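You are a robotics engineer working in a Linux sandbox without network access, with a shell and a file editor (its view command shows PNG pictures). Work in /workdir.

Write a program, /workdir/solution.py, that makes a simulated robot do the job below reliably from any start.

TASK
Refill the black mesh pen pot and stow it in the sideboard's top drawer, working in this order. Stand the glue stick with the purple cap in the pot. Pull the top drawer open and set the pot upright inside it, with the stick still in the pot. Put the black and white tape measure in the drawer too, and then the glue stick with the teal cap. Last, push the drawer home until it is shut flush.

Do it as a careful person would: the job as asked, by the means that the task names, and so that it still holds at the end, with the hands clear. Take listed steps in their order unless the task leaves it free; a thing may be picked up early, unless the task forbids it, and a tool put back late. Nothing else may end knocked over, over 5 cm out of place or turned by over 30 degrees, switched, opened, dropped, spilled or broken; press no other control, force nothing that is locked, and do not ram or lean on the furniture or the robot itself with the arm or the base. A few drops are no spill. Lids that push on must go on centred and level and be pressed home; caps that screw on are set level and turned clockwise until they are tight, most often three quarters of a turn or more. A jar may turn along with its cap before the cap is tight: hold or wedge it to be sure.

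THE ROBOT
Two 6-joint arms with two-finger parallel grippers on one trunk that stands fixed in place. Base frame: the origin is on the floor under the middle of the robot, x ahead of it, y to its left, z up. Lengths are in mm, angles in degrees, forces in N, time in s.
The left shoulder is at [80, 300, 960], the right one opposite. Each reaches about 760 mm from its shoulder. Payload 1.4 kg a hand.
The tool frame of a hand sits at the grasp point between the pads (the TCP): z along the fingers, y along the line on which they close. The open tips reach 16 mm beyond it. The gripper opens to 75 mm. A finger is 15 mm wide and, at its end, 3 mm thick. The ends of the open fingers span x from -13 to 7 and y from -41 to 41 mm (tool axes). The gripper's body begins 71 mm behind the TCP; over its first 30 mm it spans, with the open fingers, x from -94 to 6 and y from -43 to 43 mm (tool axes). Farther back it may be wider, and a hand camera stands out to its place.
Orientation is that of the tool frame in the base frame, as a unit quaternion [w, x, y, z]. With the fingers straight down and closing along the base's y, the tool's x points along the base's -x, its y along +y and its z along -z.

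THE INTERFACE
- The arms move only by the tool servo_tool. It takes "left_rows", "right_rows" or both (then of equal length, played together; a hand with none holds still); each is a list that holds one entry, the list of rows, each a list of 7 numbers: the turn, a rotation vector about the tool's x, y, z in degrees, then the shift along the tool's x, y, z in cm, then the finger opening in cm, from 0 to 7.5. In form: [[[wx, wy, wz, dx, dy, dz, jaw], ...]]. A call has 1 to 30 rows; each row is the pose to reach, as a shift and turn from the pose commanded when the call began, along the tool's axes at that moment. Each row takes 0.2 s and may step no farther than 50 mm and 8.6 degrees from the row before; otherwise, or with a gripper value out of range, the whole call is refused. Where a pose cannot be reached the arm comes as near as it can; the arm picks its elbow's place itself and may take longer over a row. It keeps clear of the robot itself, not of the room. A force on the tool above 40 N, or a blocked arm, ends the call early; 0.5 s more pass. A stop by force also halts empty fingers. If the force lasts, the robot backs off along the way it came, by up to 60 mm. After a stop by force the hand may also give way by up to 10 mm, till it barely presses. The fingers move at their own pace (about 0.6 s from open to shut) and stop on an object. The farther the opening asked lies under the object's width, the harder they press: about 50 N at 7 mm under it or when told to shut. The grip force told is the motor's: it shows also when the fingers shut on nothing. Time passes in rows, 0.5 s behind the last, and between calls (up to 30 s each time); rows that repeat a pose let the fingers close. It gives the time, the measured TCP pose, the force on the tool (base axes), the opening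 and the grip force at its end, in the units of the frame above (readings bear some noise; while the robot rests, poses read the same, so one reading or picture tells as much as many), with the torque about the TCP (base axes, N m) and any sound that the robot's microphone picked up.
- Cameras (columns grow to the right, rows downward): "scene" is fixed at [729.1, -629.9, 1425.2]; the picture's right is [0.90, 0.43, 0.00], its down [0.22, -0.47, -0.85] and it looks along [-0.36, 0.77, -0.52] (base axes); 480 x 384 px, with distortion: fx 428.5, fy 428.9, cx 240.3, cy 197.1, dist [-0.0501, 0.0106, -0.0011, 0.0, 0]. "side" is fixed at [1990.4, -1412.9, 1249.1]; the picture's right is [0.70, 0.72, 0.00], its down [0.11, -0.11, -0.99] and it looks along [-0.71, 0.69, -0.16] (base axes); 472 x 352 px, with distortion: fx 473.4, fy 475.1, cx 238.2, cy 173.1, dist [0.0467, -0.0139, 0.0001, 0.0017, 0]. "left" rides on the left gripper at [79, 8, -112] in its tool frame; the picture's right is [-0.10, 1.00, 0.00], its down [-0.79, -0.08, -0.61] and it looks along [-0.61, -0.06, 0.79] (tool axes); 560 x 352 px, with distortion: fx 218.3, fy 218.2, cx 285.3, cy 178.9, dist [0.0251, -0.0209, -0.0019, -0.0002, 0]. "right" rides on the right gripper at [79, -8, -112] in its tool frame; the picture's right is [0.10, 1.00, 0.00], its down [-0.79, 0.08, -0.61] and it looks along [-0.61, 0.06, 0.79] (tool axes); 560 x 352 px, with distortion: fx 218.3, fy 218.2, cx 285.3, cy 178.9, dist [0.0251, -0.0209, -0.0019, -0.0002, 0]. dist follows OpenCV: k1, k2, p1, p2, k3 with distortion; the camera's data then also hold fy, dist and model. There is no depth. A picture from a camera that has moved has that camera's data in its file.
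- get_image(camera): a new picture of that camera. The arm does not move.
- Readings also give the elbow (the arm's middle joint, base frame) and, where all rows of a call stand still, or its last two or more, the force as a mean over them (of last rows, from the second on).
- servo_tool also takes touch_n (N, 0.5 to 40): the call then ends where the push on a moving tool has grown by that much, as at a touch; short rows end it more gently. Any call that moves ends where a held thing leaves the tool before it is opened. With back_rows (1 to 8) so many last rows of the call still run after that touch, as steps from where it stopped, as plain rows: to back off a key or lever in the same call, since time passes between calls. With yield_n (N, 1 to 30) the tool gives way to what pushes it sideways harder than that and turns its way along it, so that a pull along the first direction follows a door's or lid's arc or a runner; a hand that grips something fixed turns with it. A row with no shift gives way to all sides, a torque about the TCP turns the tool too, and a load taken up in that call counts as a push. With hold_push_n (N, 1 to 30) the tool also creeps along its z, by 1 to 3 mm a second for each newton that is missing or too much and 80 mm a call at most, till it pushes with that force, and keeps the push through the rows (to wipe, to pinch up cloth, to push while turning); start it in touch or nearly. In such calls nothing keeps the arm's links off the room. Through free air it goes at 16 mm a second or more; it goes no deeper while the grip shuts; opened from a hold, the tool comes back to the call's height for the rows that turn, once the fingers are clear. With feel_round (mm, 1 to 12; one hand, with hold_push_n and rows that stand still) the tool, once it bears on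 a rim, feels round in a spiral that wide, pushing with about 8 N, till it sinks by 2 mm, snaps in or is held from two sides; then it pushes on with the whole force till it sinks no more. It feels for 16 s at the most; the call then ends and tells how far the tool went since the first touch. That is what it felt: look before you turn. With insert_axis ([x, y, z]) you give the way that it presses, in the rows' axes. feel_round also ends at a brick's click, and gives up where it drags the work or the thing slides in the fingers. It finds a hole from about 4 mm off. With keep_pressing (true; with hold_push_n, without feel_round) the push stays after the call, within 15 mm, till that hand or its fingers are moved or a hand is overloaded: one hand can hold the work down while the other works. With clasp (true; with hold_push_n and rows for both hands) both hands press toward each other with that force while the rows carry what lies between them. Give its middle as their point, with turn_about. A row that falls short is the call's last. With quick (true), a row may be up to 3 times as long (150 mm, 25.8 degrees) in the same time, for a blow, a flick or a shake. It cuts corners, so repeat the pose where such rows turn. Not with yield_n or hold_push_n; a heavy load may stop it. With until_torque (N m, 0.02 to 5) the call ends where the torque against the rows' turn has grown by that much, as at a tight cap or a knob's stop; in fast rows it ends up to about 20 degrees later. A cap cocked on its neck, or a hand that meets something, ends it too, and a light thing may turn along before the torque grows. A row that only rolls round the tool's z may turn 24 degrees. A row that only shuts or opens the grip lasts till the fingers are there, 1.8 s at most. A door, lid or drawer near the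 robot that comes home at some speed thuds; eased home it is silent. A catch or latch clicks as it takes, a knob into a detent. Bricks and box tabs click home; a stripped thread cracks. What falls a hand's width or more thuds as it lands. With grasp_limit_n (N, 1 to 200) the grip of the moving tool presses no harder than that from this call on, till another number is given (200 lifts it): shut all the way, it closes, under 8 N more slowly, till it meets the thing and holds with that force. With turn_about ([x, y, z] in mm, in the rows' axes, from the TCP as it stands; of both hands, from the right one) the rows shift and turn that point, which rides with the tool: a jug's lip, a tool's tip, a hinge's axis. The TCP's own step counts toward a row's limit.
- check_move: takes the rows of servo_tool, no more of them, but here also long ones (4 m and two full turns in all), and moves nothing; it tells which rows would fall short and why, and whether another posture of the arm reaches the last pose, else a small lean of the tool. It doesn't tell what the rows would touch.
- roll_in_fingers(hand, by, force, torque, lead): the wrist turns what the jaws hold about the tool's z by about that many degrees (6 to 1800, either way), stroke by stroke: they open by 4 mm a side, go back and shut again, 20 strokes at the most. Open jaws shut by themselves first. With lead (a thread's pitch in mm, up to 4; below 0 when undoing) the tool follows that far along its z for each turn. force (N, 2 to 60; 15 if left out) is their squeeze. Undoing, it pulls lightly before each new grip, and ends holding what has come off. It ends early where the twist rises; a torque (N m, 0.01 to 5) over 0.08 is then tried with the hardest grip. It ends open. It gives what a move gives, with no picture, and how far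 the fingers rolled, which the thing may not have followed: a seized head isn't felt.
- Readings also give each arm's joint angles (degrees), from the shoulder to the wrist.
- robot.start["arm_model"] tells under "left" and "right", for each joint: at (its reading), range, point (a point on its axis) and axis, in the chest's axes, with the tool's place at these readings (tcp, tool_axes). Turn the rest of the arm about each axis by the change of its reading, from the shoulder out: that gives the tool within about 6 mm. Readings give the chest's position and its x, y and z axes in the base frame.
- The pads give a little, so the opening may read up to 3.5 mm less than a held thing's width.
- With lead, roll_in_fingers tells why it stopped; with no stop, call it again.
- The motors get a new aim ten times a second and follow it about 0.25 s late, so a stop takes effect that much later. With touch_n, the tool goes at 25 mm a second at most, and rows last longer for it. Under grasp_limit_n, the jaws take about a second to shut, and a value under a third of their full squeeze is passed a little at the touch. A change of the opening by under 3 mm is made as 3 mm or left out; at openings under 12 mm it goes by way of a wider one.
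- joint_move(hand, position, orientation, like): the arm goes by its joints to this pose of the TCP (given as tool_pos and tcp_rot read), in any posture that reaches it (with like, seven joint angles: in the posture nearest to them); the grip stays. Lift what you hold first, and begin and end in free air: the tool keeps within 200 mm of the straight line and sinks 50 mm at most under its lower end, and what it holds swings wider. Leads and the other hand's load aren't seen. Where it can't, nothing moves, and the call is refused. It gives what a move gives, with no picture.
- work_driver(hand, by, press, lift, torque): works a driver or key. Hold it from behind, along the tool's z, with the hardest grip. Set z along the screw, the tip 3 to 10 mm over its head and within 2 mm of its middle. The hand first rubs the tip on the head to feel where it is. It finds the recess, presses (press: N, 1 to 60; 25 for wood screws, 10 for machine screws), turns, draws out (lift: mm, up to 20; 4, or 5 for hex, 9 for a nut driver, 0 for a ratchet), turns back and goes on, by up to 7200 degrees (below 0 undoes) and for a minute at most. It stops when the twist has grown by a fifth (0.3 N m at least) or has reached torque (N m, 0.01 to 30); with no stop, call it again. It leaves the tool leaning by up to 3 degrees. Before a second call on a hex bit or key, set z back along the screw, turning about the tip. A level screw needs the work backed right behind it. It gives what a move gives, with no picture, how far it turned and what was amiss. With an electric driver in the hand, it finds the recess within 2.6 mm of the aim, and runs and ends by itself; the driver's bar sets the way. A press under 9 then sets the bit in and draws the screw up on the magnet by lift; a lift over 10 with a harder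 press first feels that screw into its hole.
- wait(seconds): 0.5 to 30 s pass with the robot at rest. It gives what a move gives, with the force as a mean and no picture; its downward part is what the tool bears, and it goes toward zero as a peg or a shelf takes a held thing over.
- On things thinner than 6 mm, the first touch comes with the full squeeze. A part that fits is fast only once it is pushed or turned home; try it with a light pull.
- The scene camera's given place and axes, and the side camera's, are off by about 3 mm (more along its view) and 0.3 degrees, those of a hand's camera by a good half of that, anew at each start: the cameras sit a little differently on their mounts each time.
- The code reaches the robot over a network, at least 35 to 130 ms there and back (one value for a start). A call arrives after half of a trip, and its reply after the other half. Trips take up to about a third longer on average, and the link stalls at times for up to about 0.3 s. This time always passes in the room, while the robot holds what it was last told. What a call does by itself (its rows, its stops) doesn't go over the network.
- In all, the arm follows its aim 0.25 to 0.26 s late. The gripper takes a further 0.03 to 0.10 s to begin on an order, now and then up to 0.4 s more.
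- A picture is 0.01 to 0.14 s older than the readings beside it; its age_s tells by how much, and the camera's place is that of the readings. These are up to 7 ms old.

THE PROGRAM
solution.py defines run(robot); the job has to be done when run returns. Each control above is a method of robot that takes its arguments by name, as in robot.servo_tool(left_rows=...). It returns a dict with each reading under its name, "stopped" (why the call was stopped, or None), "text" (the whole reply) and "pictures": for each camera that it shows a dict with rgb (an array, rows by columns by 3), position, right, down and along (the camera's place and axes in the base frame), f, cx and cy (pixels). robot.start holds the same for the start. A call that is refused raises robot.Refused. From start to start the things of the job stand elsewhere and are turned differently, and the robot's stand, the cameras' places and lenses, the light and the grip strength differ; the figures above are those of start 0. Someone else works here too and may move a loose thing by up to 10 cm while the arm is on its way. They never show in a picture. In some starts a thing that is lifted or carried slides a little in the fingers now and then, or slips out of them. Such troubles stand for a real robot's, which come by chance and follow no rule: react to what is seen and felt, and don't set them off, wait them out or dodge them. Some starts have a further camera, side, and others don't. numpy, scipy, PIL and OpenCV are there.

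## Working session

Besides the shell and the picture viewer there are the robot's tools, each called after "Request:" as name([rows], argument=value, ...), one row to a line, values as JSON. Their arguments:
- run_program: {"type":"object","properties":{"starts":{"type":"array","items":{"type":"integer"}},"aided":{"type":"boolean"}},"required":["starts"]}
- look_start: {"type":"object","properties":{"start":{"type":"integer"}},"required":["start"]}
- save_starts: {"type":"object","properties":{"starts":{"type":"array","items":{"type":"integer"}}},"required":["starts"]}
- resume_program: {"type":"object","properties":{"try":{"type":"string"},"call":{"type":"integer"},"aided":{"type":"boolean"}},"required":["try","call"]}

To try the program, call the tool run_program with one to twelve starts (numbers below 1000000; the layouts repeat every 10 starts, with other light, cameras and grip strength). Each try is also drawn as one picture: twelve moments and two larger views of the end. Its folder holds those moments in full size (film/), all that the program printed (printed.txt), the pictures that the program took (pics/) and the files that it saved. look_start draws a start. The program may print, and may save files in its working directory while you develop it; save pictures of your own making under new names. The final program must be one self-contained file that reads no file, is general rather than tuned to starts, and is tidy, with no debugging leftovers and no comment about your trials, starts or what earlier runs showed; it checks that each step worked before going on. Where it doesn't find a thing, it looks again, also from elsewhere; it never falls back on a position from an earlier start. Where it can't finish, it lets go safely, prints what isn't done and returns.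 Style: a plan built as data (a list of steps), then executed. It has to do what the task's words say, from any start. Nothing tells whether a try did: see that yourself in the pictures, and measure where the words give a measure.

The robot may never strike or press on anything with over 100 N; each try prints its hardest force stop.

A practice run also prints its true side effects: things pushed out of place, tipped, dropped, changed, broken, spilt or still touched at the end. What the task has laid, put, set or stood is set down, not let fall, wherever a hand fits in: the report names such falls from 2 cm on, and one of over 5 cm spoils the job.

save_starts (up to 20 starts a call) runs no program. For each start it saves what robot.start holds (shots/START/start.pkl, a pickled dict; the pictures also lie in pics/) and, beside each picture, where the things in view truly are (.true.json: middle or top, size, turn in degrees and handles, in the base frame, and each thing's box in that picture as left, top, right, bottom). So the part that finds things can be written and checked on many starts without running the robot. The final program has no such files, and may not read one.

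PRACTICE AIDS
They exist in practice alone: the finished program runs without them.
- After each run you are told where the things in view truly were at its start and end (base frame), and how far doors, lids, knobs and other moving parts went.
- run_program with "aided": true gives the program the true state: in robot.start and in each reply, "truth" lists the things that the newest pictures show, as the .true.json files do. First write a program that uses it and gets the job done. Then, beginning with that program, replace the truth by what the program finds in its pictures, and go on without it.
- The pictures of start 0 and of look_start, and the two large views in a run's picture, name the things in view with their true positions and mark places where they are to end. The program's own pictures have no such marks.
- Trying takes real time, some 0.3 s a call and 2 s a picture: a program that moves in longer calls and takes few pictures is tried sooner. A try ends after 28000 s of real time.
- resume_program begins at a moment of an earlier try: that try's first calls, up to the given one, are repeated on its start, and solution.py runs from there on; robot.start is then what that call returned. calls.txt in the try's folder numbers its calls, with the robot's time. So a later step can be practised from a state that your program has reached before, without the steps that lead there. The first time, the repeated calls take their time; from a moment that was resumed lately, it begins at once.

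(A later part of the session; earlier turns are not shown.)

```bash
cd /workdir; cat dev/dbg.py dev/e3.py dev/util.py dev/snaps.py mont.py
```

```text
import pickle, time
class Dbg:
    def __init__(s): s.n=0; s.tag=''; s.hands={}; s.truth={}; s.quiet=False
    def move(s,h,n):
        if s.quiet: return
        o=h.reply
        extra={k:o[k] for k in o if not k.startswith(('left','right','chest','text','truth','pictures','clock','stopped'))}
        r=lambda a:' '.join('%.1f'%x for x in a)
        print(f"  {h.side[0]} t={o['clock']} n={n} aim {r(h.aim)} | err {r(h.position-h.aim[:3])} | F {r(h.force)} | w {h.width} gf {o[h.side+'_grasp_force']}",o['stopped'] or '',extra or '')
    def snap(s,o,cam,tag):
        s.n+=1; o=dict(o)
        o['arms']={k:dict(p=a.position,R=a.axes,q=a.reply[k+'_joint angles'],width=a.width,aim=a.aim) for k,a in s.hands.items()}
        pickle.dump(o,open(f'snap_{s.n:03d}_{cam}_{tag.replace(" ","-")}.pkl','wb'))
        print(f'  snap {s.n} {cam} {tag}')
DBG=Dbg()
class World:
    def __init__(s): s.things={}
    def solids(s,skip=()):
        out=s.board.solids()+[TRUNK]
        for n,(p,yaw) in s.things.items():
            if n in skip: continue
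            z=p[2]
            if 'stick' in n: out.append(solid(p,0,(0,0),(z,z+97),12.5))
            if n=='pot': out.append(solid(p,0,(0,0),(z,z+102),40))
            if n=='tape': out.append(solid(p,yaw,(36,16),(z,z+67)))
            if n=='bottle':
                out+= [solid(p,yaw,(27,0),(z,z+135),29),solid(p,yaw,(18,0),(z,z+160),24),solid(p,yaw,(0,0),(z,z+200),24),solid(p,yaw,(42,0),(z+195,z+275),19)]
        return out
def margins(hand,poses,opening,solids,load=None):
    spare,links,lr=hand.arm.solve(poses)
    f,b=hand.arm.spheres(opening); S=np.vstack([f,b]+([load] if load is not None else []))
    pts=poses[:,None,:3]+np.einsum('nij,kj->nki',tool_axes(poses),S[:,:3])
    gap=np.minimum((distance(pts,solids)-S[:,3]).min(1),(distance(links,solids)-lr).min(1))
    return spare,gap
def merit(hand,ways,opening,solids,load=None):
    n,k=ways.shape[:2]
    sp,gap=margins(hand,ways.reshape(-1,6),opening,solids,load)
    sp,gap=sp.reshape(n,k).min(1),gap.reshape(n,k).min(1)
    return np.minimum(gap,30)+np.minimum(sp,12)-100*(sp<3)-100*(gap<3),sp,gap
GRIP={'purple stick':(86,62),'teal stick':(86,62),'pot':(90,32),'tape':(46,72)}
def load_of(name,g,centre):
    A=tool_axes(g)
    if 'stick' in name: pts=[(centre+[0,0,z],13) for z in (13,38,62,85)]
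    if name=='pot': pts=[(centre+26*heading_vector(a)+[0,0,z],15) for a in range(0,360,45) for z in (15,50,85)]
    if name=='tape': pts=[(centre+a*heading_vector(g[3])+[0,0,z],18) for a in (-19,0,19) for z in (18,50)]
    return np.array([[*((p-g[:3])@A),r] for p,r in pts])
def look_pose(g): return shifted(g,55*UP-1.2*max(g[4],0)*heading_vector(g[3]))
def plan_drop(W,L,name,lean,side):
    h,op=GRIP[name]; b=W.board; ways=[];pref=[]
    want={'pot':(70,150),'tape':(-40,185),'teal stick':(-50,120)}[name]
    for u in range(-130,131,20):
        for v in range(100,221,15):
            c=b.point(u,v-b.pulled,FLOOR_Z); az=L.arm.azimuth(c)
            for dh in (-30,-15,0,15,30):
                g=pose(c+h*UP+side*POT_R*heading_vector(az+dh+90),az+dh,lean)
                ways.append([shifted(g,z*UP) for z in (0,50,100,150,200,260)]); pref.append(-.05*np.hypot(u-want[0],v-want[1])-.03*abs(dh))
    ways=np.array(ways); g=ways[0,0]
    load=load_of(name,g,g[:3]-h*UP-side*POT_R*heading_vector(g[3]+90))
    m,sp,gap=merit(L,ways,{'pot':22,'tape':46}.get(name,38),W.solids([name]+(['purple stick'] if name=='pot' else [])),load); k=np.argmax(m+pref)
    return m[k]+pref[k],ways[k,0],sp[k],gap[k]
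def plan_pot(W,L,lean):
    c=W.things['pot'][0]+(88+POT_FLOOR)*UP; az=L.arm.azimuth(c); hs=np.arange(-90,91,10)
    ways=np.array([[shifted(pose(c,az+d,lean),z*UP) for z in (0,60,115)] for d in hs])
    m,sp,gap=merit(L,ways,34,W.solids(['pot','purple stick'])); m=m-.05*abs(hs); k=np.argmax(m)
    return m[k],ways[k,0],sp[k],gap[k]
def plan_pick(W,L,name):
    c,yaw=W.things[name]; h,op=GRIP[name]; az=L.arm.azimuth(c); best=None
    heads=[az+wrap(yaw+k-az) for k in (0,180)] if name=='tape' else az+np.arange(-100,101,10)
    for side in ((-1,1) if name=='pot' else (0,)):
      for lean in range(0,56,5):
        gs=[pose(c+h*UP+side*POT_R*heading_vector(a+90),a,lean) for a in heads]
        ways=np.array([[g,shifted(g,30*UP),look_pose(g),shifted(g,70*UP),shifted(g,120*UP-30*heading_vector(az))] for g in gs])
        m,sp,gap=merit(L,ways,op,W.solids([name]+(['purple stick'] if name=='pot' else []))); m=m-.05*abs(np.array(heads)-az)-.2*abs(lean-20); k=np.argmax(m)
        if m[k]<-50 and best is not None: continue
        d=plan_pot(W,L,lean) if name=='purple stick' else plan_drop(W,L,name,lean,side)
        if best is None or m[k]+d[0]>best[0]: best=(m[k]+d[0],gs[k],side,sp[k],gap[k],d)
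    print('plan',name,np.round(best[1],0),'side',best[2],'spare %.0f gap %.0f'%best[3:5],'drop',np.round(best[5][1]),'spare %.0f gap %.0f'%best[5][2:])
    return best[1],best[2]
def travel(W,hand,goal,skip=(),load=None,speed=180):
    s=hand.aim; best=None; sol=W.solids(skip)
    for z in (0,940,980,1020,1060):
        for back in (0,40,100):
            via=[] if z==0 else [pose([*(p[:2]-back*heading_vector(hand.arm.azimuth(p))[:2]),max(z,p[2])],p[3],p[4] if load is not None else max(p[4],15)) for p in (s,goal)]
            pts=[s]+via+[goal]; way=np.vstack([line(a,b) for a,b in zip(pts,pts[1:])])
            sp,gap=margins(hand,way,hand.width,sol,load); far=np.minimum(np.linalg.norm(way[:,:3]-s[:3],axis=1),np.linalg.norm(way[:,:3]-goal[:3],axis=1))
            m=min((gap+np.maximum(0,25-.4*far)).min(),30)+min(sp.min(),6)-100*(sp.min()<1)-.1*len(way)
            if best is None or m>best[0]: best=(m,via,sp.min(),gap.min())
    print('travel via',[np.round(v) for v in best[1]],'spare %.0f gap %.0f'%best[2:])
    return hand.move(*best[1],goal,speed=speed)
def run(robot):
    L,R=Hand(robot,'left'),Hand(robot,'right'); DBG.hands=dict(left=L,right=R); W=World(); TR={}
    def update(o):
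        for t in o['truth']:
            n=t['name']; c=np.array(t.get('centre',[0,0,0]))
            if n=='glue stick':
                if len([k for k in TR if 'stick' in k])<2: n='teal stick' if 'purple stick' in TR else 'purple stick'
                else: n=min(('purple stick','teal stick'),key=lambda k:np.linalg.norm(np.array(TR[k]['centre'])-c)) if not (hold[0] and np.linalg.norm(c-L.position)<70) else (hold[0] if 'stick' in hold[0] else 'purple stick')
            n={'pen pot':'pot','tape measure':'tape','spray bottle':'bottle'}.get(n,n)
            if n in TR and n in GRIP and n!=hold[0] and c[2]>700 and not (hold[0]=='pot' and n=='purple stick') and np.linalg.norm(np.array(TR[n]['centre'])-c)>5: print('MOVED',n,TR[n]['centre'],t)
            TR[n]=t
            if n in GRIP or n=='bottle': W.things[n]=(np.array([c[0],c[1],t['foot_top_z'][0]]),t['yaw'])
    def snap(cam,tag):
        if cam not in robot.start['pictures']: return
        o=robot.get_image(camera=cam); DBG.snap(o,cam,tag); update(o); return o
    def tell(n): print('   TRUE',n,TR[n]['centre'],'tilt',TR[n].get('tilt'),TR[n].get('foot_top_z'),'rel',np.round(np.array(TR[n]['centre'])-L.position,1))
    hold=[None]; update(robot.start)
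    knob=np.array(TR['top craft sideboard drawer']['handles'][0]); W.board=b=Sideboard(knob*[1,1,0],-45.)
    L.move(pose([*L.aim[:2],1000],L.aim[3],10))
    L.move(pose([300,470,1030],35,8)); snap('left','survey')
    L.move(pose([400,320,1030],5,12)); snap('left','survey'); L.move(pose([250,400,1080],25,25))
    R.move(pose([300,-250,900],45,25)); snap('right','front'); snap('scene','survey'); snap('side','survey')
    R.move(pose([250,-380,950],0,20))
    def pick(name):
        for attempt in range(3):
            g,side=plan_pick(W,L,name); c=W.things[name][0].copy(); L.jaw=GRIP[name][1]
            travel(W,L,look_pose(g)); snap('left','look '+name)
            if np.linalg.norm(W.things[name][0]-c)>5: continue
            L.settle(shifted(g,35*UP)); snap('left','over '+name)
            if np.linalg.norm(W.things[name][0]-c)>5: continue
            L.settle(g,speed=50); snap('left','at '+name); tell(name)
            if np.linalg.norm(W.things[name][0]-c)>8: L.move(shifted(g,60*UP)); continue
            hold[0]=name; L.grip(0); snap('left','shut '+name); tell(name); w=L.width
            zg=L.position[2]-c[2]; load=load_of(name,g,c)
            L.move(shifted(g,25*UP),speed=50); snap('left','lifted '+name); tell(name)
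            L.move(shifted(g,70*UP),shifted(g,120*UP-30*heading_vector(L.arm.azimuth(c))),speed=100); snap('left','high '+name); tell(name)
            if L.width>w-2: return g,side,load,zg
            print('LOST',name); hold[0]=None; snap('scene','lost'); tell(name); L.jaw=75; L.move(shifted(g,120*UP-80*heading_vector(g[3]))); snap('left','lost'); tell(name); raise Trouble
    def lower(g,name,release):
        L.settle(shifted(g,20*UP),speed=70); snap('left','low '+name); tell(name)
        a=L.aim.copy()
        for k in (14,19,24,29):
            L.move(shifted(a,-k*UP),speed=40)
        snap('left','down '+name); tell(name)
        L.move(shifted(L.aim,4*UP))
        L.grip(release); hold[0]=None; snap('left','released '+name); tell(name)
        L.move(shifted(L.aim,60*UP),speed=60); snap('left','left '+name); tell(name)
    name='purple stick'
    g,side,load,zg=pick(name)
    for k in range(3):
        c=W.things['pot'][0].copy(); d=plan_pot(W,L,g[4])[1]
        travel(W,L,shifted(d,120*UP-60*heading_vector(d[3])),[name],load,120); snap('left','pot ahead'); tell(name)
        if np.linalg.norm(W.things['pot'][0]-c)>5: continue
        L.settle(shifted(d,115*UP)); snap('left','pot under'); tell(name)
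        if np.linalg.norm(W.things['pot'][0]-c)<5: break
    d[2]=800+POT_FLOOR+zg; lower(d,name,L.width+8)
    travel(W,L,pose([250,400,1080],25,25)); snap('left','survey'); snap('scene','survey')
    at=lambda v,z=660,u=0,lean=60,bank=35:pose(b.point(u,v,z),50,lean,bank)
    R.jaw=66; travel(W,R,pose(b.point(0,-220,760),45,45)); snap('right','front')
    R.settle(at(-70),speed=120); snap('right','knob')
    R.settle(at(-30),speed=60); snap('right','knob')
    R.settle(at(-3),speed=50); snap('right','at knob'); R.grip(0); snap('right','held knob')
    g0=R.aim.copy(); p0=R.position.copy()
    D=max(d for d in range(100,295,5) if R.arm.solve(at(-d)[None])[0][0]>3 and (distance(R.arm.solve(at(-d)[None])[1],[TRUNK])-R.arm.solve(at(-d)[None])[2]).min()>8); print('pull',D)
    R.move(shifted(g0,-D*b.v),speed=80); snap('right','pulled'); print(TR['top craft sideboard drawer'],b.local(R.position)-b.local(p0))
    R.move(shifted(R.aim,8*b.v)); R.grip(66); b.pulled=TR['top craft sideboard drawer']['now']; g1=R.aim.copy()
    away=[shifted(g1,50*b.u+25*UP-12*b.v),shifted(g1,170*b.u+100*UP-20*b.v),pose([380,-350,900],10,25)]
    R.move(*away); snap('scene','open')
    travel(W,L,pose(b.point(-150,150-b.pulled,930),-40,10)); o=snap('left','drawer'); print([(t['name'],np.round(b.local(np.array(t['centre']))+[0,b.pulled,0])) for t in o['truth'] if t.get('centre',[0,0,999])[2]<650])
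    for name in ('pot','tape','teal stick'):
        g,side,load,zg=pick(name); d=plan_drop(W,L,name,g[4],side)[1]; d[2]=FLOOR_Z+zg
        travel(W,L,shifted(d,260*UP),[name]+(['purple stick'] if name=='pot' else []),load,120); snap('left','drawer '+name); tell(name)
        lower(d,name,L.width+(12 if name=='pot' else 14)); L.move(shifted(d,260*UP)); snap('left','placed '+name)
    travel(W,L,pose([250,400,1080],25,25)); snap('left','survey'); snap('scene','survey')
    R.move(away[1],away[0]); snap('right','knob open')
    R.settle(g1,speed=50); snap('right','at knob open'); R.grip(0)
    R.move(shifted(g0,-15*b.v),speed=70)
    for v in range(0,20,4):
        R.move(shifted(g0,v*b.v),speed=25); print('push',v,b.local(R.position)-b.local(p0))
        if 'heard' in R.reply: break
    R.move(shifted(R.aim,-8*b.v)); R.grip(66); R.move(at(-70),speed=60); snap('right','knob'); R.move(pose(b.point(0,-220,760),45,45)); snap('scene','end')
import pickle,json,glob,os,sys,numpy as np,cv2
sys.path.insert(0,'/workdir')
from mont import mont
from scipy.spatial.transform import Rotation as Rot
def load_start(s):
    d=f'/workdir/shots/{s}'
    st=pickle.load(open(d+'/start.pkl','rb')); T={}
    for f in glob.glob(d+'/pics/*.true.json'):
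        for t in json.load(open(f))['things']: T[(t['name'],tuple(t['centre']))]=t
    return st,list(T.values())
def KD(p):
    return np.array([[p['f'],0,p['cx']],[0,p['fy'],p['cy']],[0,0,1.]]),np.array(p['dist'],float)
def camR(p):
    R=np.array([p['right'],p['down'],p['along']]).T; u,_,v=np.linalg.svd(R); return u@v
def proj(p,X,R=None,t=None):
    R=camR(p) if R is None else R; t=np.array(p['position']) if t is None else t
    c=(np.asarray(X,float)-t)@R; z=np.maximum(c[...,2],1e-3); x=c[...,0]/z; y=c[...,1]/z
    k1,k2,p1,p2,k3=p['dist']; r=np.minimum(x*x+y*y,2.6); g=1+k1*r+k2*r*r+k3*r**3
    return np.stack([p['f']*(x*g+2*p1*x*y+p2*(r+2*x*x))+p['cx'],p['fy']*(y*g+p1*(r+2*y*y)+2*p2*x*y)+p['cy']],-1)
def ray(p,uv,R=None):
    K,D=KD(p); R=camR(p) if R is None else R
    n=cv2.undistortPoints(np.asarray(uv,float).reshape(-1,1,2),K,D).reshape(-1,2)
    d=np.c_[n,np.ones(len(n))]@R.T; return d/np.linalg.norm(d,axis=1)[:,None]
U=np.array([1,-1,0])/2**.5; V=np.array([1,1,0])/2**.5; Z=np.array([0,0,1.])
def origin(T):
    t=[t for t in T if t['name']=='top craft sideboard drawer'][0]; h=np.array(t['handles'][0]); 
    # snap to the 50 mm grid of the stand
    u=round(h@U/50)*50; v=round((h@V-448)/50)*50+448.0
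    return u*U+v*V
def warp(p,X,**k):
    uv=proj(p,X,**k).astype(np.float32); return cv2.remap(p['rgb'][...,::-1],uv[...,0],uv[...,1],cv2.INTER_CUBIC)
def loadpic(f):
    p=json.load(open(f[:-4]+'.json')); p['rgb']=cv2.imread(f)[...,::-1].copy(); return p
from util import *
def snaps(run,pat='*'):
    for f in sorted(glob.glob(f'/workdir/runs/{run}*/snap_{pat}.pkl')):
        o=pickle.load(open(f,'rb')); yield f,o,list(o['pictures'].values())[0]
if __name__=='__main__':
    S=list(snaps(sys.argv[1],sys.argv[4] if len(sys.argv)>4 else '*'))
    if len(sys.argv)>5: S=[S[int(i)] for i in sys.argv[5].split(',')]
    mont([p['rgb'][...,::-1].copy() for f,o,p in S],'/workdir/view/a.png',int(sys.argv[2]),float(sys.argv[3]),labels=[f.split('/')[-2][3:]+f.split('snap')[-1][:-4] for f,o,p in S])
import sys,cv2,numpy as np
def mont(files,out,cols,scale=1.0,labels=None):
    ims=[cv2.imread(f) if isinstance(f,str) else f for f in files]
    h=max(i.shape[0] for i in ims); w=max(i.shape[1] for i in ims)
    rows=(len(ims)+cols-1)//cols
    M=np.zeros((rows*h,cols*w,3),np.uint8)
    for k,i in enumerate(ims):
        i=i.copy()
        lab=labels[k] if labels else (files[k][-30:] if isinstance(files[k],str) else str(k))
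        cv2.putText(i,lab,(3,12),0,0.4,(0,255,255),1)
        M[(k//cols)*h:(k//cols)*h+i.shape[0],(k%cols)*w:(k%cols)*w+i.shape[1]]=i
    if scale!=1: M=cv2.resize(M,None,fx=scale,fy=scale,interpolation=cv2.INTER_CUBIC if scale>1 else cv2.INTER_AREA)
    cv2.imwrite(out,M)
if __name__=='__main__':
    mont(sys.argv[4:],sys.argv[1],int(sys.argv[2]),float(sys.argv[3]))
```

```bash
cd /workdir; ls runs/006_start4 | head -100; grep -h -E "MOVED|LOST|plan |pull|push" runs/006_*/printed.txt | cut -c1-220
```

```text
calls.txt
film
film.png
pics
printed.txt
snap_001_left_survey.pkl
snap_002_left_survey.pkl
snap_003_right_front.pkl
snap_004_scene_survey.pkl
snap_005_side_survey.pkl
snap_006_left_look-purple-stick.pkl
snap_007_left_over-purple-stick.pkl
snap_008_left_at-purple-stick.pkl
snap_009_left_shut-purple-stick.pkl
snap_010_left_lifted-purple-stick.pkl
snap_011_left_high-purple-stick.pkl
snap_012_left_pot-ahead.pkl
snap_013_left_pot-under.pkl
snap_014_left_low-purple-stick.pkl
snap_015_left_down-purple-stick.pkl
snap_016_left_released-purple-stick.pkl
snap_017_left_left-purple-stick.pkl
snap_018_left_survey.pkl
snap_019_scene_survey.pkl
snap_020_right_front.pkl
snap_021_right_knob.pkl
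snap_022_right_knob.pkl
snap_023_right_at-knob.pkl
snap_024_right_held-knob.pkl
snap_025_right_pulled.pkl
snap_026_scene_open.pkl
snap_027_left_drawer.pkl
snap_028_left_look-pot.pkl
snap_029_left_over-pot.pkl
snap_030_left_at-pot.pkl
snap_031_left_shut-pot.pkl
snap_032_left_lifted-pot.pkl
snap_033_left_high-pot.pkl
snap_034_left_drawer-pot.pkl
snap_035_left_low-pot.pkl
snap_036_left_down-pot.pkl
snap_037_left_released-pot.pkl
snap_038_left_left-pot.pkl
snap_039_left_placed-pot.pkl
snap_040_left_look-tape.pkl
snap_041_left_over-tape.pkl
snap_042_left_at-tape.pkl
snap_043_left_shut-tape.pkl
snap_044_left_lifted-tape.pkl
snap_045_left_high-tape.pkl
snap_046_left_drawer-tape.pkl
snap_047_left_low-tape.pkl
snap_048_left_down-tape.pkl
snap_049_left_released-tape.pkl
snap_050_left_left-tape.pkl
snap_051_left_placed-tape.pkl
snap_052_left_look-teal-stick.pkl
snap_053_left_over-teal-stick.pkl
snap_054_left_at-teal-stick.pkl
snap_055_left_shut-teal-stick.pkl
snap_056_left_lifted-teal-stick.pkl
snap_057_left_high-teal-stick.pkl
snap_058_left_drawer-teal-stick.pkl
snap_059_left_low-teal-stick.pkl
snap_060_left_down-teal-stick.pkl
snap_061_left_released-teal-stick.pkl
snap_062_left_left-teal-stick.pkl
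snap_063_left_placed-teal-stick.pkl
snap_064_left_survey.pkl
snap_065_scene_survey.pkl
snap_066_right_knob-open.pkl
snap_067_right_at-knob-open.pkl
snap_068_right_knob.pkl
snap_069_scene_end.pkl
solution.py
plan purple stick [506. 390. 886.  11.  25.   0.] side 0 spare 29 gap 48 drop [526. 212. 892. -11.  25.   0.] spare 22 gap 77
pull 290
  snap 25 right pulled
plan pot [519. 174. 890. -11.  55.   0.] side -1 spare 44 gap 76 drop [668.  65. 666.  -3.  55.   0.] spare 26 gap -35
plan tape [271. 517. 846.   7.  40.   0.] side 0 spare 32 gap 32 drop [663. 239. 622.  -6.  40.   0.] spare 29 gap -42
MOVED purple stick [754.0, 47.0, 818.0] {'name': 'glue stick', 'centre': [759.0, 44.0, 818.0], 'size': [25.0, 24.0, 97.0], 'yaw': -36.0, 'tilt': 91, 'foot_top_z': [802.0, 833.0]}
MOVED pot [767.0, 55.0, 841.0] {'name': 'pen pot', 'centre': [772.0, 52.0, 841.0], 'size': [80.0, 80.0, 98.0], 'yaw': 140.0, 'tilt': 91, 'foot_top_z': [784.0, 899.0]}
plan teal stick [492. 498. 886.  25.  50.   0.] side 0 spare 50 gap 73 drop [610. 186. 662. -12.  50.   0.] spare 50 gap -38
MOVED teal stick [678.0, 172.0, 853.0] {'name': 'glue stick', 'centre': [655.0, 197.0, 814.0], 'size': [25.0, 24.0, 97.0], 'yaw': 46.0, 'tilt': 88, 'foot_top_z': [797.0, 830.0]}
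push 0 [15.48563851 15.2027958  -2.5       ]
push 4 [16.12203461 19.51614716 -2.3       ]
push 8 [17.39482682 22.76883835 -2.6       ]
push 12 [18.45548699 26.51650429 -2.7       ]
push 16 [19.30401513 29.48635278 -3.2       ]
plan purple stick [636. 395. 886.  39.  40.   0.] side 0 spare 12 gap 30 drop [531. 166. 892. -16.  40.   0.] spare 49 gap 78
pull 290
  snap 25 right pulled
plan pot [542. 205. 890. -16.  30.   0.] side 1 spare 32 gap 75 drop [527. -18. 666. -23.  30.   0.] spare 13 gap 40
plan tape [373. 480. 846. -22.  10.   0.] side 0 spare 20 gap 29 drop [473.  49. 622. -61.  10.   0.] spare 18 gap 18
plan teal stick [521. 411. 886.  14.  20.   0.] side 0 spare 17 gap 47 drop [406.  95. 662. -46.  20.   0.] spare 41 gap 25
push 0 [ -3.39411255 -27.29432175 -16.5       ]
push 4 [ -3.39411255 -21.49604615 -16.4       ]
push 8 [ -3.25269119 -17.39482682 -16.4       ]
push 12 [ -3.32340187 -13.93000359 -16.4       ]
plan purple stick [418. 499. 886. -11.  20.   0.] side 0 spare 19 gap 33 drop [469. 291. 892.  -1.  20.   0.] spare 22 gap 76
pull 225
  snap 25 right pulled
plan pot [468. 252. 890.  -1.  55.   0.] side -1 spare 32 gap 77 drop [469.  30. 666. -59.  55.   0.] spare 43 gap 22
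plan tape [210. 543. 846.  18.  20.   0.] side 0 spare 29 gap 30 drop [421. 110. 622. -43.  20.   0.] spare 49 gap 15
plan teal stick [377. 573. 886.  41.  15.   0.] side 0 spare 16 gap 44 drop [351. 180. 662. -52.  15.   0.] spare 38 gap 24
push 0 [ 11.17228714 -25.73868684 -27.6       ]
push 4 [ 10.96015511 -20.43538598 -27.5       ]
push 8 [ 10.88944443 -16.26345597 -27.3       ]
push 12 [ 10.81873375 -11.38441918 -27.4       ]
push 16 [ 10.96015511  -6.57609307 -27.2       ]
plan purple stick [528. 493. 886.  22.  35.   0.] side 0 spare 41 gap 33 drop [602. 397. 892.  10.  35.   0.] spare 12 gap 78
MOVED purple stick [606.0, 396.0, 862.0] {'name': 'glue stick', 'centre': [605.0, 396.0, 852.0], 'size': [25.0, 24.0, 97.0], 'yaw': -154.0, 'tilt': 0, 'foot_top_z': [804.0, 901.0]}
pull 290
  snap 25 right pulled
plan pot [595. 435. 890.  10.  30.   0.] side 1 spare 12 gap 55 drop [546.  35. 666. -33.  30.   0.] spare 24 gap 43
plan tape [274. 526. 846. 105.  15.   0.] side 0 spare 23 gap 30 drop [476.  94. 622. -56.  15.   0.] spare 32 gap 26
plan teal stick [411. 554. 886.  36.  15.   0.] side 0 spare 15 gap 70 drop [373. 133. 662. -43.  15.   0.] spare 38 gap 28
push 0 [ 2.75771645 -8.83883476  1.8       ]
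push 4 [ 2.96984848 -4.66690476  2.        ]
push 8 [ -1.34350288 -18.03122292 -24.        ]
```

```bash
cd /workdir/dev; python3 snaps.py 006_start4 3 0.9 '*right*'; grep -h "^\[(" ../runs/006_*/printed.txt | cut -c1-900
```

```text
[('top craft sideboard drawer', array([  0., 157., 630.]))]
[('top craft sideboard drawer', array([ -0., 156., 630.])), ('thread spool', array([ 31., 241., 597.])), ('thread spool', array([ 30., 287., 597.])), ('thread spool', array([ 85., 240., 597.])), ('ruler', array([  0., 342., 577.])), ('thread spool', array([ 83., 292., 597.]))]
[('top craft sideboard drawer', array([ -1., 155., 630.])), ('thread spool', array([ 30., 240., 597.])), ('thread spool', array([ 30., 287., 597.]))]
[('top craft sideboard drawer', array([ -0., 156., 630.])), ('thread spool', array([ 31., 241., 597.])), ('thread spool', array([ 30., 287., 597.])), ('thread spool', array([ 85., 240., 597.]))]
```

View /workdir/view/a.png

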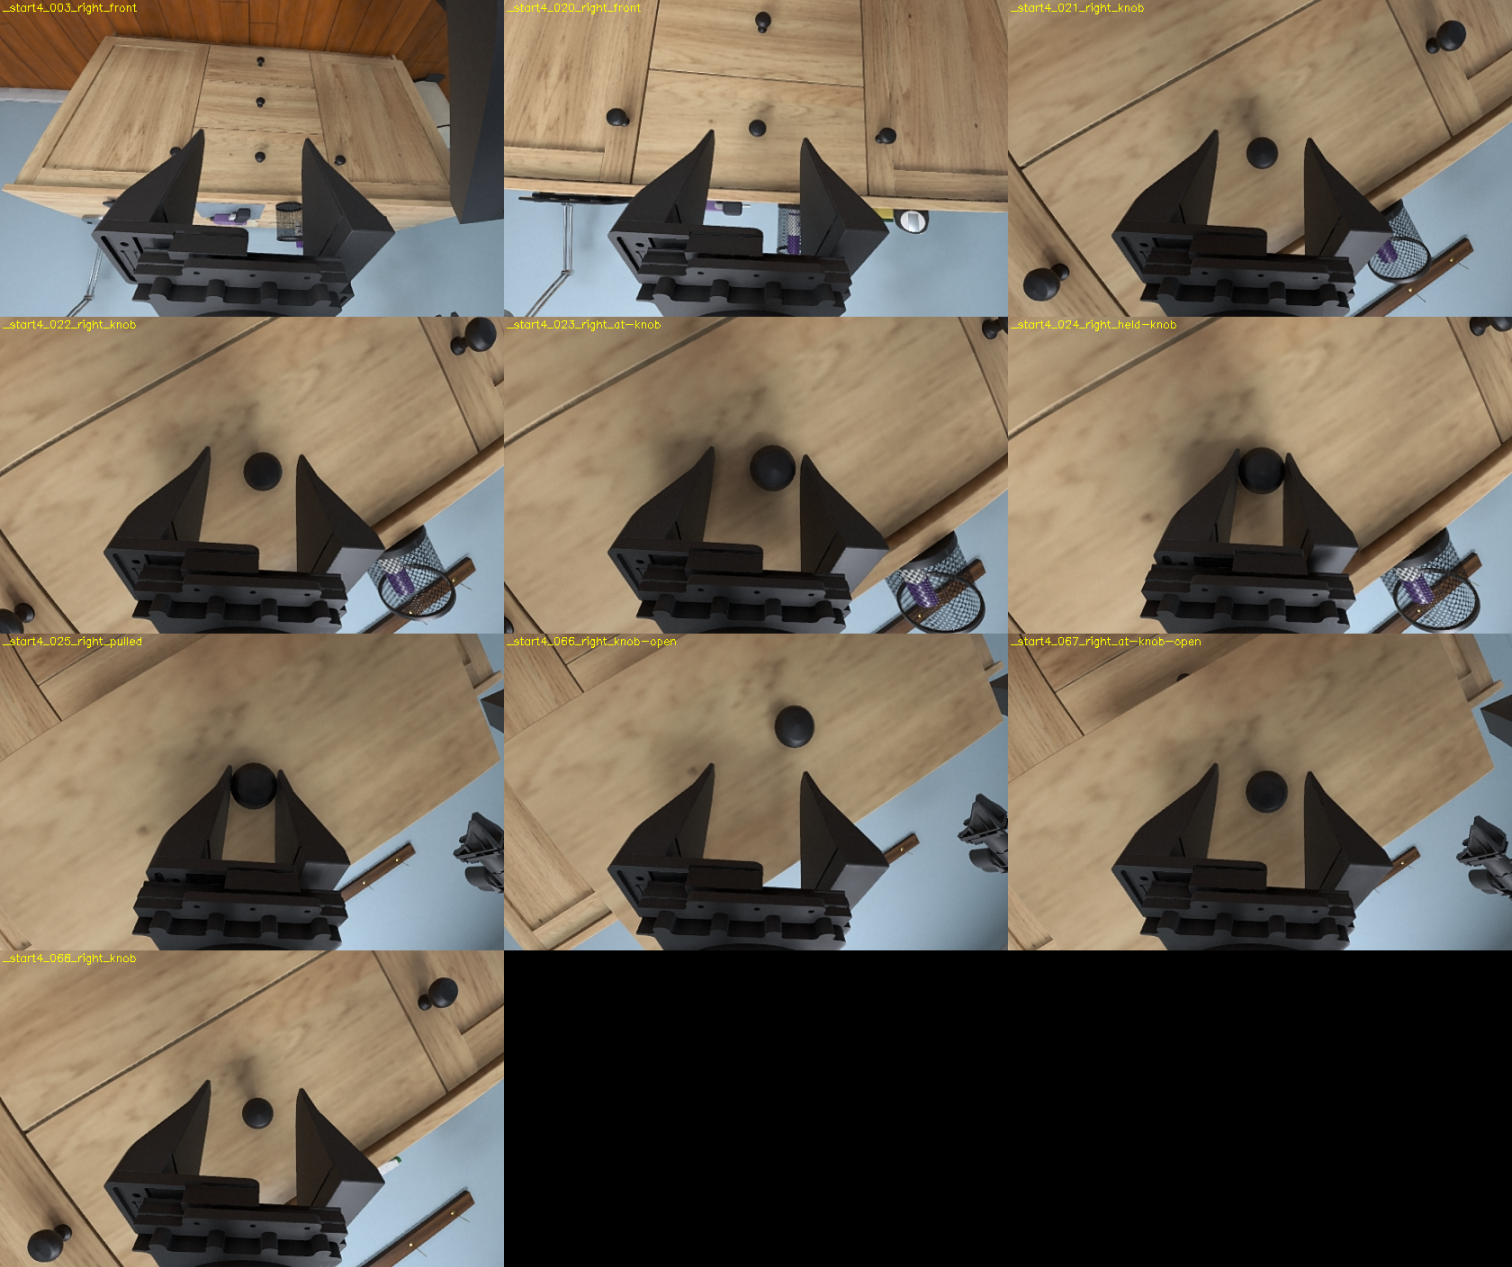

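```bash
cd /workdir; for s in 3 4 7; do echo == $s; grep -E "^  r |snap .* right|^\{|^push" runs/006_start$s/printed.txt | cut -c1-200 | sed -n '4,60p'; done
```

```text
== 3
  r t=53.4 n=14 aim 408.4 -86.6 760.0 45.0 45.0 0.0 | err -0.6 -3.2 1.0 | F -2.6 -1.6 1.8 | w 65.9 gf 0.0  
  snap 20 right front
  r t=56.2 n=11 aim 514.5 19.5 660.0 50.0 60.0 35.0 | err 0.6 1.1 5.6 | F -2.9 -0.7 3.1 | w 65.9 gf 0.0  
  r t=57.1 n=2 aim 513.9 18.4 654.4 50.0 60.0 35.0 | err -0.6 0.1 3.1 | F -3.3 -1.1 3.0 | w 65.9 gf 0.0  
  r t=58.1 n=2 aim 515.1 19.4 656.9 50.0 60.0 35.0 | err -0.9 -0.2 1.4 | F -3.5 -0.6 3.3 | w 65.9 gf 0.1  
  snap 21 right knob
  r t=60.1 n=7 aim 542.8 47.8 660.0 50.0 60.0 35.0 | err 1.0 -1.0 6.8 | F -3.9 -2.1 4.2 | w 65.9 gf 0.0  
  r t=61.1 n=2 aim 541.8 48.8 653.2 50.0 60.0 35.0 | err 0.7 -1.4 4.4 | F -4.5 -2.6 3.4 | w 65.9 gf 0.1  
  snap 22 right knob
  r t=62.9 n=6 aim 561.9 66.9 660.0 50.0 60.0 35.0 | err -13.6 -13.3 -6.3 | F -11.0 -9.7 8.2 | w 66.1 gf 0.3  
  snap 23 right at knob
  r t=64.9 n=4 aim 561.9 66.9 660.0 50.0 60.0 35.0 | err -23.7 -4.0 -0.2 | F -10.2 -9.0 8.3 | w 0.0 gf 37.5  
  snap 24 right held knob
  r t=69.9 n=22 aim 356.8 -138.2 660.0 50.0 60.0 35.0 | err -4.7 0.8 -3.9 | F -0.2 1.5 -3.7 | w 0.0 gf 38.2  
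  snap 25 right pulled
{'name': 'top craft sideboard drawer', 'centre': [675.0, 180.0, 630.0], 'handles': [[564.0, 69.0, 660.0]], 'moves': 'slides', 'axis': [-0.71, -0.71, 0.0], 'now': -0.0, 'shut_open': [0.0, 308.0]} [  10
  r t=70.9 n=2 aim 362.5 -132.5 660.0 50.0 60.0 35.0 | err -3.4 -1.8 -2.6 | F 0.3 -0.7 -2.7 | w 0.0 gf 37.5  
  r t=72.7 n=4 aim 362.5 -132.5 660.0 50.0 60.0 35.0 | err -3.5 -1.2 -2.3 | F -0.2 -1.2 -0.7 | w 65.9 gf 0.0  
  r t=77.0 n=19 aim 380.0 -350.0 900.0 10.0 25.0 0.0 | err -2.2 0.5 -5.1 | F -0.6 -0.4 -1.8 | w 65.9 gf 0.0  
  r t=201.3 n=17 aim 389.3 -176.4 685.0 50.0 60.0 35.0 | err 2.7 -0.2 1.3 | F 1.1 -1.1 1.9 | w 65.9 gf 0.2  {'stops so far': 2}
  snap 66 right knob open
  r t=203.7 n=9 aim 362.5 -132.5 660.0 50.0 60.0 35.0 | err -0.4 0.0 -0.7 | F 0.9 -2.0 2.2 | w 65.9 gf 0.1  {'stops so far': 2}
  snap 67 right at knob open
  r t=205.5 n=4 aim 362.5 -132.5 660.0 50.0 60.0 35.0 | err -0.8 0.4 -0.7 | F 0.2 -1.3 1.3 | w 0.0 gf 35.2  {'stops so far': 2}
  r t=210.6 n=23 aim 551.3 56.3 660.0 50.0 60.0 35.0 | err -4.7 -1.9 0.0 | F -5.1 -3.4 4.3 | w 0.0 gf 34.9  {'stops so far': 2}
  r t=212.6 n=7 aim 561.9 66.9 660.0 50.0 60.0 35.0 | err -2.0 -4.2 -2.7 | F -5.6 -4.5 2.9 | w 0.0 gf 35.3  {'stops so far': 2}
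push 0 [15.48563851 15.2027958  -2.5       ]
  r t=213.6 n=2 aim 564.7 69.7 660.0 50.0 60.0 35.0 | err -1.3 -4.4 -2.5 | F -5.8 -5.3 3.9 | w 0.0 gf 35.1  {'stops so far': 2}
push 4 [16.12203461 19.51614716 -2.3       ]
  r t=214.5 n=2 aim 567.5 72.5 660.0 50.0 60.0 35.0 | err -0.9 -5.8 -2.8 | F -5.2 -5.4 2.7 | w 0.0 gf 34.9  {'stops so far': 2}
push 8 [17.39482682 22.76883835 -2.6       ]
  r t=215.5 n=2 aim 570.4 75.4 660.0 50.0 60.0 35.0 | err -0.4 -6.8 -2.9 | F -5.1 -4.7 3.8 | w 0.0 gf 34.9  {'stops so far': 2}
push 12 [18.45548699 26.51650429 -2.7       ]
  r t=216.4 n=2 aim 573.2 78.2 660.0 50.0 60.0 35.0 | err -0.5 -8.1 -3.4 | F -6.4 -6.6 4.3 | w 0.0 gf 34.9  {'stops so far': 2}
push 16 [19.30401513 29.48635278 -3.2       ]
  r t=217.4 n=2 aim 567.5 72.5 660.0 50.0 60.0 35.0 | err -10.1 -4.2 -17.6 | F 5.4 2.5 -5.4 | w 0.0 gf 35.2  {'stops so far': 2}
  r t=219.1 n=4 aim 567.5 72.5 660.0 50.0 60.0 35.0 | err 3.4 -29.0 -28.9 | F 1.3 -5.2 -2.3 | w 65.7 gf 0.1  {'stops so far': 2}
  r t=221.5 n=9 aim 514.5 19.5 660.0 50.0 60.0 35.0 | err -10.1 24.6 12.8 | F 2.8 2.1 -3.1 | w 66.4 gf 0.0  {'stops so far': 2}
  snap 68 right knob
  r t=223.9 n=9 aim 408.4 -86.6 760.0 45.0 45.0 0.0 | err 1.7 10.1 6.4 | F 2.9 1.0 -3.0 | w 66.4 gf 0.0  {'stops so far': 2}
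== 4
  r t=58.3 n=14 aim 408.4 -86.6 760.0 45.0 45.0 0.0 | err -1.4 -1.7 0.6 | F -2.4 -1.8 2.3 | w 65.9 gf 0.1  
  snap 20 right front
  r t=61.1 n=11 aim 514.5 19.5 660.0 50.0 60.0 35.0 | err 1.1 0.9 3.1 | F -3.8 -1.4 5.4 | w 65.9 gf 0.0  
  r t=62.1 n=2 aim 513.4 18.6 656.9 50.0 60.0 35.0 | err 1.5 1.3 3.5 | F -2.8 -0.6 3.1 | w 65.9 gf 0.0  
  snap 21 right knob
  r t=64.1 n=7 aim 542.8 47.8 660.0 50.0 60.0 35.0 | err 3.2 -0.3 7.1 | F -4.5 -2.7 4.1 | w 65.9 gf 0.1  
  r t=65.1 n=2 aim 539.6 48.1 652.9 50.0 60.0 35.0 | err 1.6 -1.1 4.6 | F -2.6 -1.8 2.0 | w 65.9 gf 0.1  
  r t=66.1 n=2 aim 541.2 48.9 655.4 50.0 60.0 35.0 | err 0.8 -0.9 3.2 | F -2.2 -1.7 2.1 | w 65.9 gf 0.0  
  snap 22 right knob
  r t=67.9 n=6 aim 561.9 66.9 660.0 50.0 60.0 35.0 | err 3.7 -0.2 7.5 | F -5.5 -4.2 4.1 | w 65.9 gf 0.1  
  r t=68.9 n=2 aim 558.2 67.1 652.5 50.0 60.0 35.0 | err 4.5 -0.1 9.1 | F -2.7 -1.4 3.6 | w 65.9 gf 0.0  
  snap 23 right at knob
  r t=70.5 n=4 aim 558.2 67.1 652.5 50.0 60.0 35.0 | err 0.1 5.6 12.7 | F -0.8 -0.7 2.7 | w 34.3 gf 58.1  
  snap 24 right held knob
  r t=75.5 n=22 aim 353.1 -138.0 652.5 50.0 60.0 35.0 | err 12.3 13.4 6.5 | F 3.2 14.2 0.3 | w 34.3 gf 58.0  
  snap 25 right pulled
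{'name': 'top craft sideboard drawer', 'centre': [485.0, -10.0, 630.0], 'handles': [[375.0, -120.0, 660.0]], 'moves': 'slides', 'axis': [-0.71, -0.71, 0.0], 'now': 268.2, 'shut_open': [0.0, 308.0]} [ 
  r t=76.5 n=2 aim 358.8 -132.3 652.5 50.0 60.0 35.0 | err 7.8 8.4 6.7 | F 1.3 9.0 1.0 | w 34.3 gf 57.9  
  r t=78.5 n=4 aim 358.8 -132.3 652.5 50.0 60.0 35.0 | err 9.3 9.2 7.5 | F 0.0 1.4 1.2 | w 65.9 gf 0.1  
  r t=82.9 n=19 aim 380.0 -350.0 900.0 10.0 25.0 0.0 | err -2.1 -0.7 -5.6 | F -0.4 -1.9 -1.7 | w 65.9 gf 0.2  
  r t=214.1 n=17 aim 385.6 -176.2 677.5 50.0 60.0 35.0 | err 4.7 -0.4 3.7 | F 0.2 -2.4 1.4 | w 65.9 gf 0.0  
  snap 66 right knob open
  r t=216.5 n=9 aim 358.8 -132.3 652.5 50.0 60.0 35.0 | err 3.1 -0.3 3.5 | F 1.3 -2.7 1.4 | w 65.9 gf 0.1  
  r t=217.5 n=2 aim 355.6 -132.1 649.0 50.0 60.0 35.0 | err 3.1 -0.5 2.9 | F 1.3 -1.2 1.6 | w 65.9 gf 0.1  
  snap 67 right at knob open
  r t=219.3 n=4 aim 355.6 -132.1 649.0 50.0 60.0 35.0 | err 1.1 -2.5 -1.5 | F -0.8 -1.4 1.5 | w 0.0 gf 44.0  
  r t=224.5 n=23 aim 547.6 56.5 652.5 50.0 60.0 35.0 | err -21.8 -12.0 -4.5 | F -14.9 -12.4 11.4 | w 0.0 gf 44.7  
  r t=226.5 n=7 aim 558.2 67.1 652.5 50.0 60.0 35.0 | err -21.6 -11.3 -3.8 | F -11.2 -11.1 8.0 | w 0.0 gf 45.0  
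push 0 [ -3.39411255 -27.29432175 -16.5       ]
  r t=227.4 n=2 aim 561.0 69.9 652.5 50.0 60.0 35.0 | err -20.3 -10.0 -3.7 | F -10.7 -9.8 7.9 | w 0.0 gf 44.3  
push 4 [ -3.39411255 -21.49604615 -16.4       ]
  r t=228.4 n=2 aim 563.8 72.7 652.5 50.0 60.0 35.0 | err -20.1 -10.0 -3.7 | F -10.5 -10.3 8.8 | w 0.0 gf 44.7  
push 8 [ -3.25269119 -17.39482682 -16.4       ]
  r t=229.4 n=2 aim 566.6 75.5 652.5 50.0 60.0 35.0 | err -20.5 -10.3 -3.7 | F -12.5 -12.0 10.0 | w 0.0 gf 44.9  {'heard': 'click'}
push 12 [ -3.32340187 -13.93000359 -16.4       ]
  r t=230.3 n=2 aim 561.0 69.9 652.5 50.0 60.0 35.0 | err -10.9 -6.9 -8.6 | F 3.1 -1.6 -1.4 | w 0.0 gf 44.6  
  r t=232.1 n=4 aim 561.0 69.9 652.5 50.0 60.0 35.0 | err -1.8 -17.9 -18.2 | F 4.5 -2.2 -3.3 | w 65.5 gf 0.0  
  r t=234.4 n=9 aim 514.5 19.5 660.0 50.0 60.0 35.0 | err -3.4 0.1 -8.4 | F 3.1 2.5 -4.1 | w 65.5 gf 0.1  
  snap 68 right knob
  r t=236.9 n=9 aim 408.4 -86.6 760.0 45.0 45.0 0.0 | err 2.1 1.0 -2.5 | F 1.8 0.9 -3.5 | w 65.5 gf 0.1  
== 7
  r t=59.2 n=16 aim 408.4 -15.6 760.0 45.0 45.0 0.0 | err -1.7 -1.2 0.6 | F -2.3 -0.6 1.4 | w 66.0 gf 0.0  
  snap 20 right front
  r t=62.1 n=11 aim 514.5 90.5 660.0 50.0 60.0 35.0 | err -1.8 0.7 4.2 | F -3.0 -2.2 3.7 | w 66.0 gf 0.1  
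  r t=63.1 n=2 aim 516.3 89.8 655.8 50.0 60.0 35.0 | err -0.9 2.0 5.4 | F -3.2 -2.6 3.7 | w 66.0 gf 0.1  
  snap 21 right knob
  r t=65.3 n=7 aim 542.8 118.8 660.0 50.0 60.0 35.0 | err 3.1 -1.4 5.7 | F -4.3 -4.2 3.2 | w 66.0 gf 0.1  
  r t=66.3 n=2 aim 539.7 120.2 654.3 50.0 60.0 35.0 | err 2.4 -2.7 4.0 | F -4.9 -3.8 4.0 | w 66.0 gf 0.1  
  snap 22 right knob
  r t=68.2 n=6 aim 561.9 137.9 660.0 50.0 60.0 35.0 | err 5.6 -0.8 11.5 | F 1.5 -0.5 0.3 | w 66.0 gf 0.1  
  r t=69.2 n=2 aim 556.3 138.7 648.5 50.0 60.0 35.0 | err 1.2 -1.5 3.4 | F -3.7 -2.4 3.0 | w 66.0 gf 0.0  
  r t=70.2 n=2 aim 560.6 139.3 656.6 50.0 60.0 35.0 | err -1.3 -1.5 -3.0 | F -2.4 -1.6 1.4 | w 66.0 gf 0.0  
  snap 23 right at knob
  r t=72.1 n=4 aim 560.6 139.3 656.6 50.0 60.0 35.0 | err 2.6 -7.1 -7.5 | F -1.2 -1.8 0.3 | w 33.5 gf 55.0  
  snap 24 right held knob
  r t=77.5 n=22 aim 355.6 -65.7 656.6 50.0 60.0 35.0 | err 11.8 1.4 -9.6 | F 8.6 9.3 -3.4 | w 33.8 gf 55.0  
  snap 25 right pulled
{'name': 'top craft sideboard drawer', 'centre': [484.0, 60.0, 630.0], 'handles': [[374.0, -51.0, 660.0]], 'moves': 'slides', 'axis': [-0.71, -0.71, 0.0], 'now': 269.6, 'shut_open': [0.0, 308.0]} [   
  r t=78.6 n=2 aim 361.2 -60.1 656.6 50.0 60.0 35.0 | err 6.2 -4.0 -10.0 | F 4.1 5.5 0.5 | w 33.8 gf 54.9  
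  r t=80.2 n=4 aim 361.2 -60.1 656.6 50.0 60.0 35.0 | err -2.2 -0.9 -5.3 | F 0.0 1.3 -1.0 | w 65.8 gf 0.1  
  r t=84.6 n=19 aim 380.0 -350.0 900.0 10.0 25.0 0.0 | err -1.0 -0.3 -5.1 | F -0.4 0.7 -2.6 | w 65.8 gf 0.0  
  r t=227.3 n=17 aim 388.1 -103.9 681.6 50.0 60.0 35.0 | err 4.2 -2.6 2.6 | F 0.9 -2.0 1.4 | w 65.8 gf 0.1  
  snap 66 right knob open
  r t=229.9 n=9 aim 361.2 -60.1 656.6 50.0 60.0 35.0 | err 1.5 -0.6 2.3 | F 0.9 -1.6 2.1 | w 65.8 gf 0.0  
  r t=230.9 n=2 aim 359.8 -59.4 654.3 50.0 60.0 35.0 | err 0.7 -0.9 1.9 | F 0.1 -1.2 3.2 | w 65.8 gf 0.0  
  snap 67 right at knob open
  r t=232.6 n=4 aim 359.8 -59.4 654.3 50.0 60.0 35.0 | err 7.4 -6.0 -4.7 | F 0.8 -0.3 0.8 | w 33.5 gf 54.8  
  r t=237.8 n=23 aim 550.0 128.7 656.6 50.0 60.0 35.0 | err -2.2 -15.0 -5.1 | F -11.8 -12.7 9.6 | w 33.5 gf 55.1  
  r t=239.8 n=7 aim 560.6 139.3 656.6 50.0 60.0 35.0 | err -1.7 -15.3 -5.7 | F -14.2 -15.0 11.0 | w 33.5 gf 55.1  
push 0 [ 2.75771645 -8.83883476  1.8       ]
  r t=240.8 n=2 aim 563.5 142.2 656.6 50.0 60.0 35.0 | err -1.5 -15.4 -5.5 | F 0.1 -5.7 2.6 | w 33.5 gf 55.1  
push 4 [ 2.96984848 -4.66690476  2.        ]
  r t=241.9 n=2 aim 566.3 145.0 656.6 50.0 60.0 35.0 | err -16.8 -24.6 -31.5 | F 3.5 -4.2 -0.5 | w 33.5 gf 54.7  {'heard': 'click'}
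push 8 [ -1.34350288 -18.03122292 -24.        ]
  r t=242.9 n=2 aim 543.8 114.7 625.1 46.3 51.1 38.6 | err 26.4 17.8 29.6 | F 5.7 2.9 -0.2 | w 33.5 gf 54.9  
  r t=244.5 n=4 aim 570.2 132.5 654.7 48.2 60.7 34.8 | err -4.9 4.0 3.4 | F -7.5 -4.9 4.4 | w 66.6 gf 0.0  
  r t=246.9 n=9 aim 514.5 90.5 660.0 50.0 60.0 35.0 | err -10.7 2.5 -9.2 | F 2.1 2.4 -2.6 | w 66.6 gf 0.0  
  snap 68 right knob
  r t=249.4 n=9 aim 408.4 -15.6 760.0 45.0 45.0 0.0 | err 0.8 0.9 2.0 | F -0.5 -1.8 -0.9 | w 66.6 gf 0.1  
```

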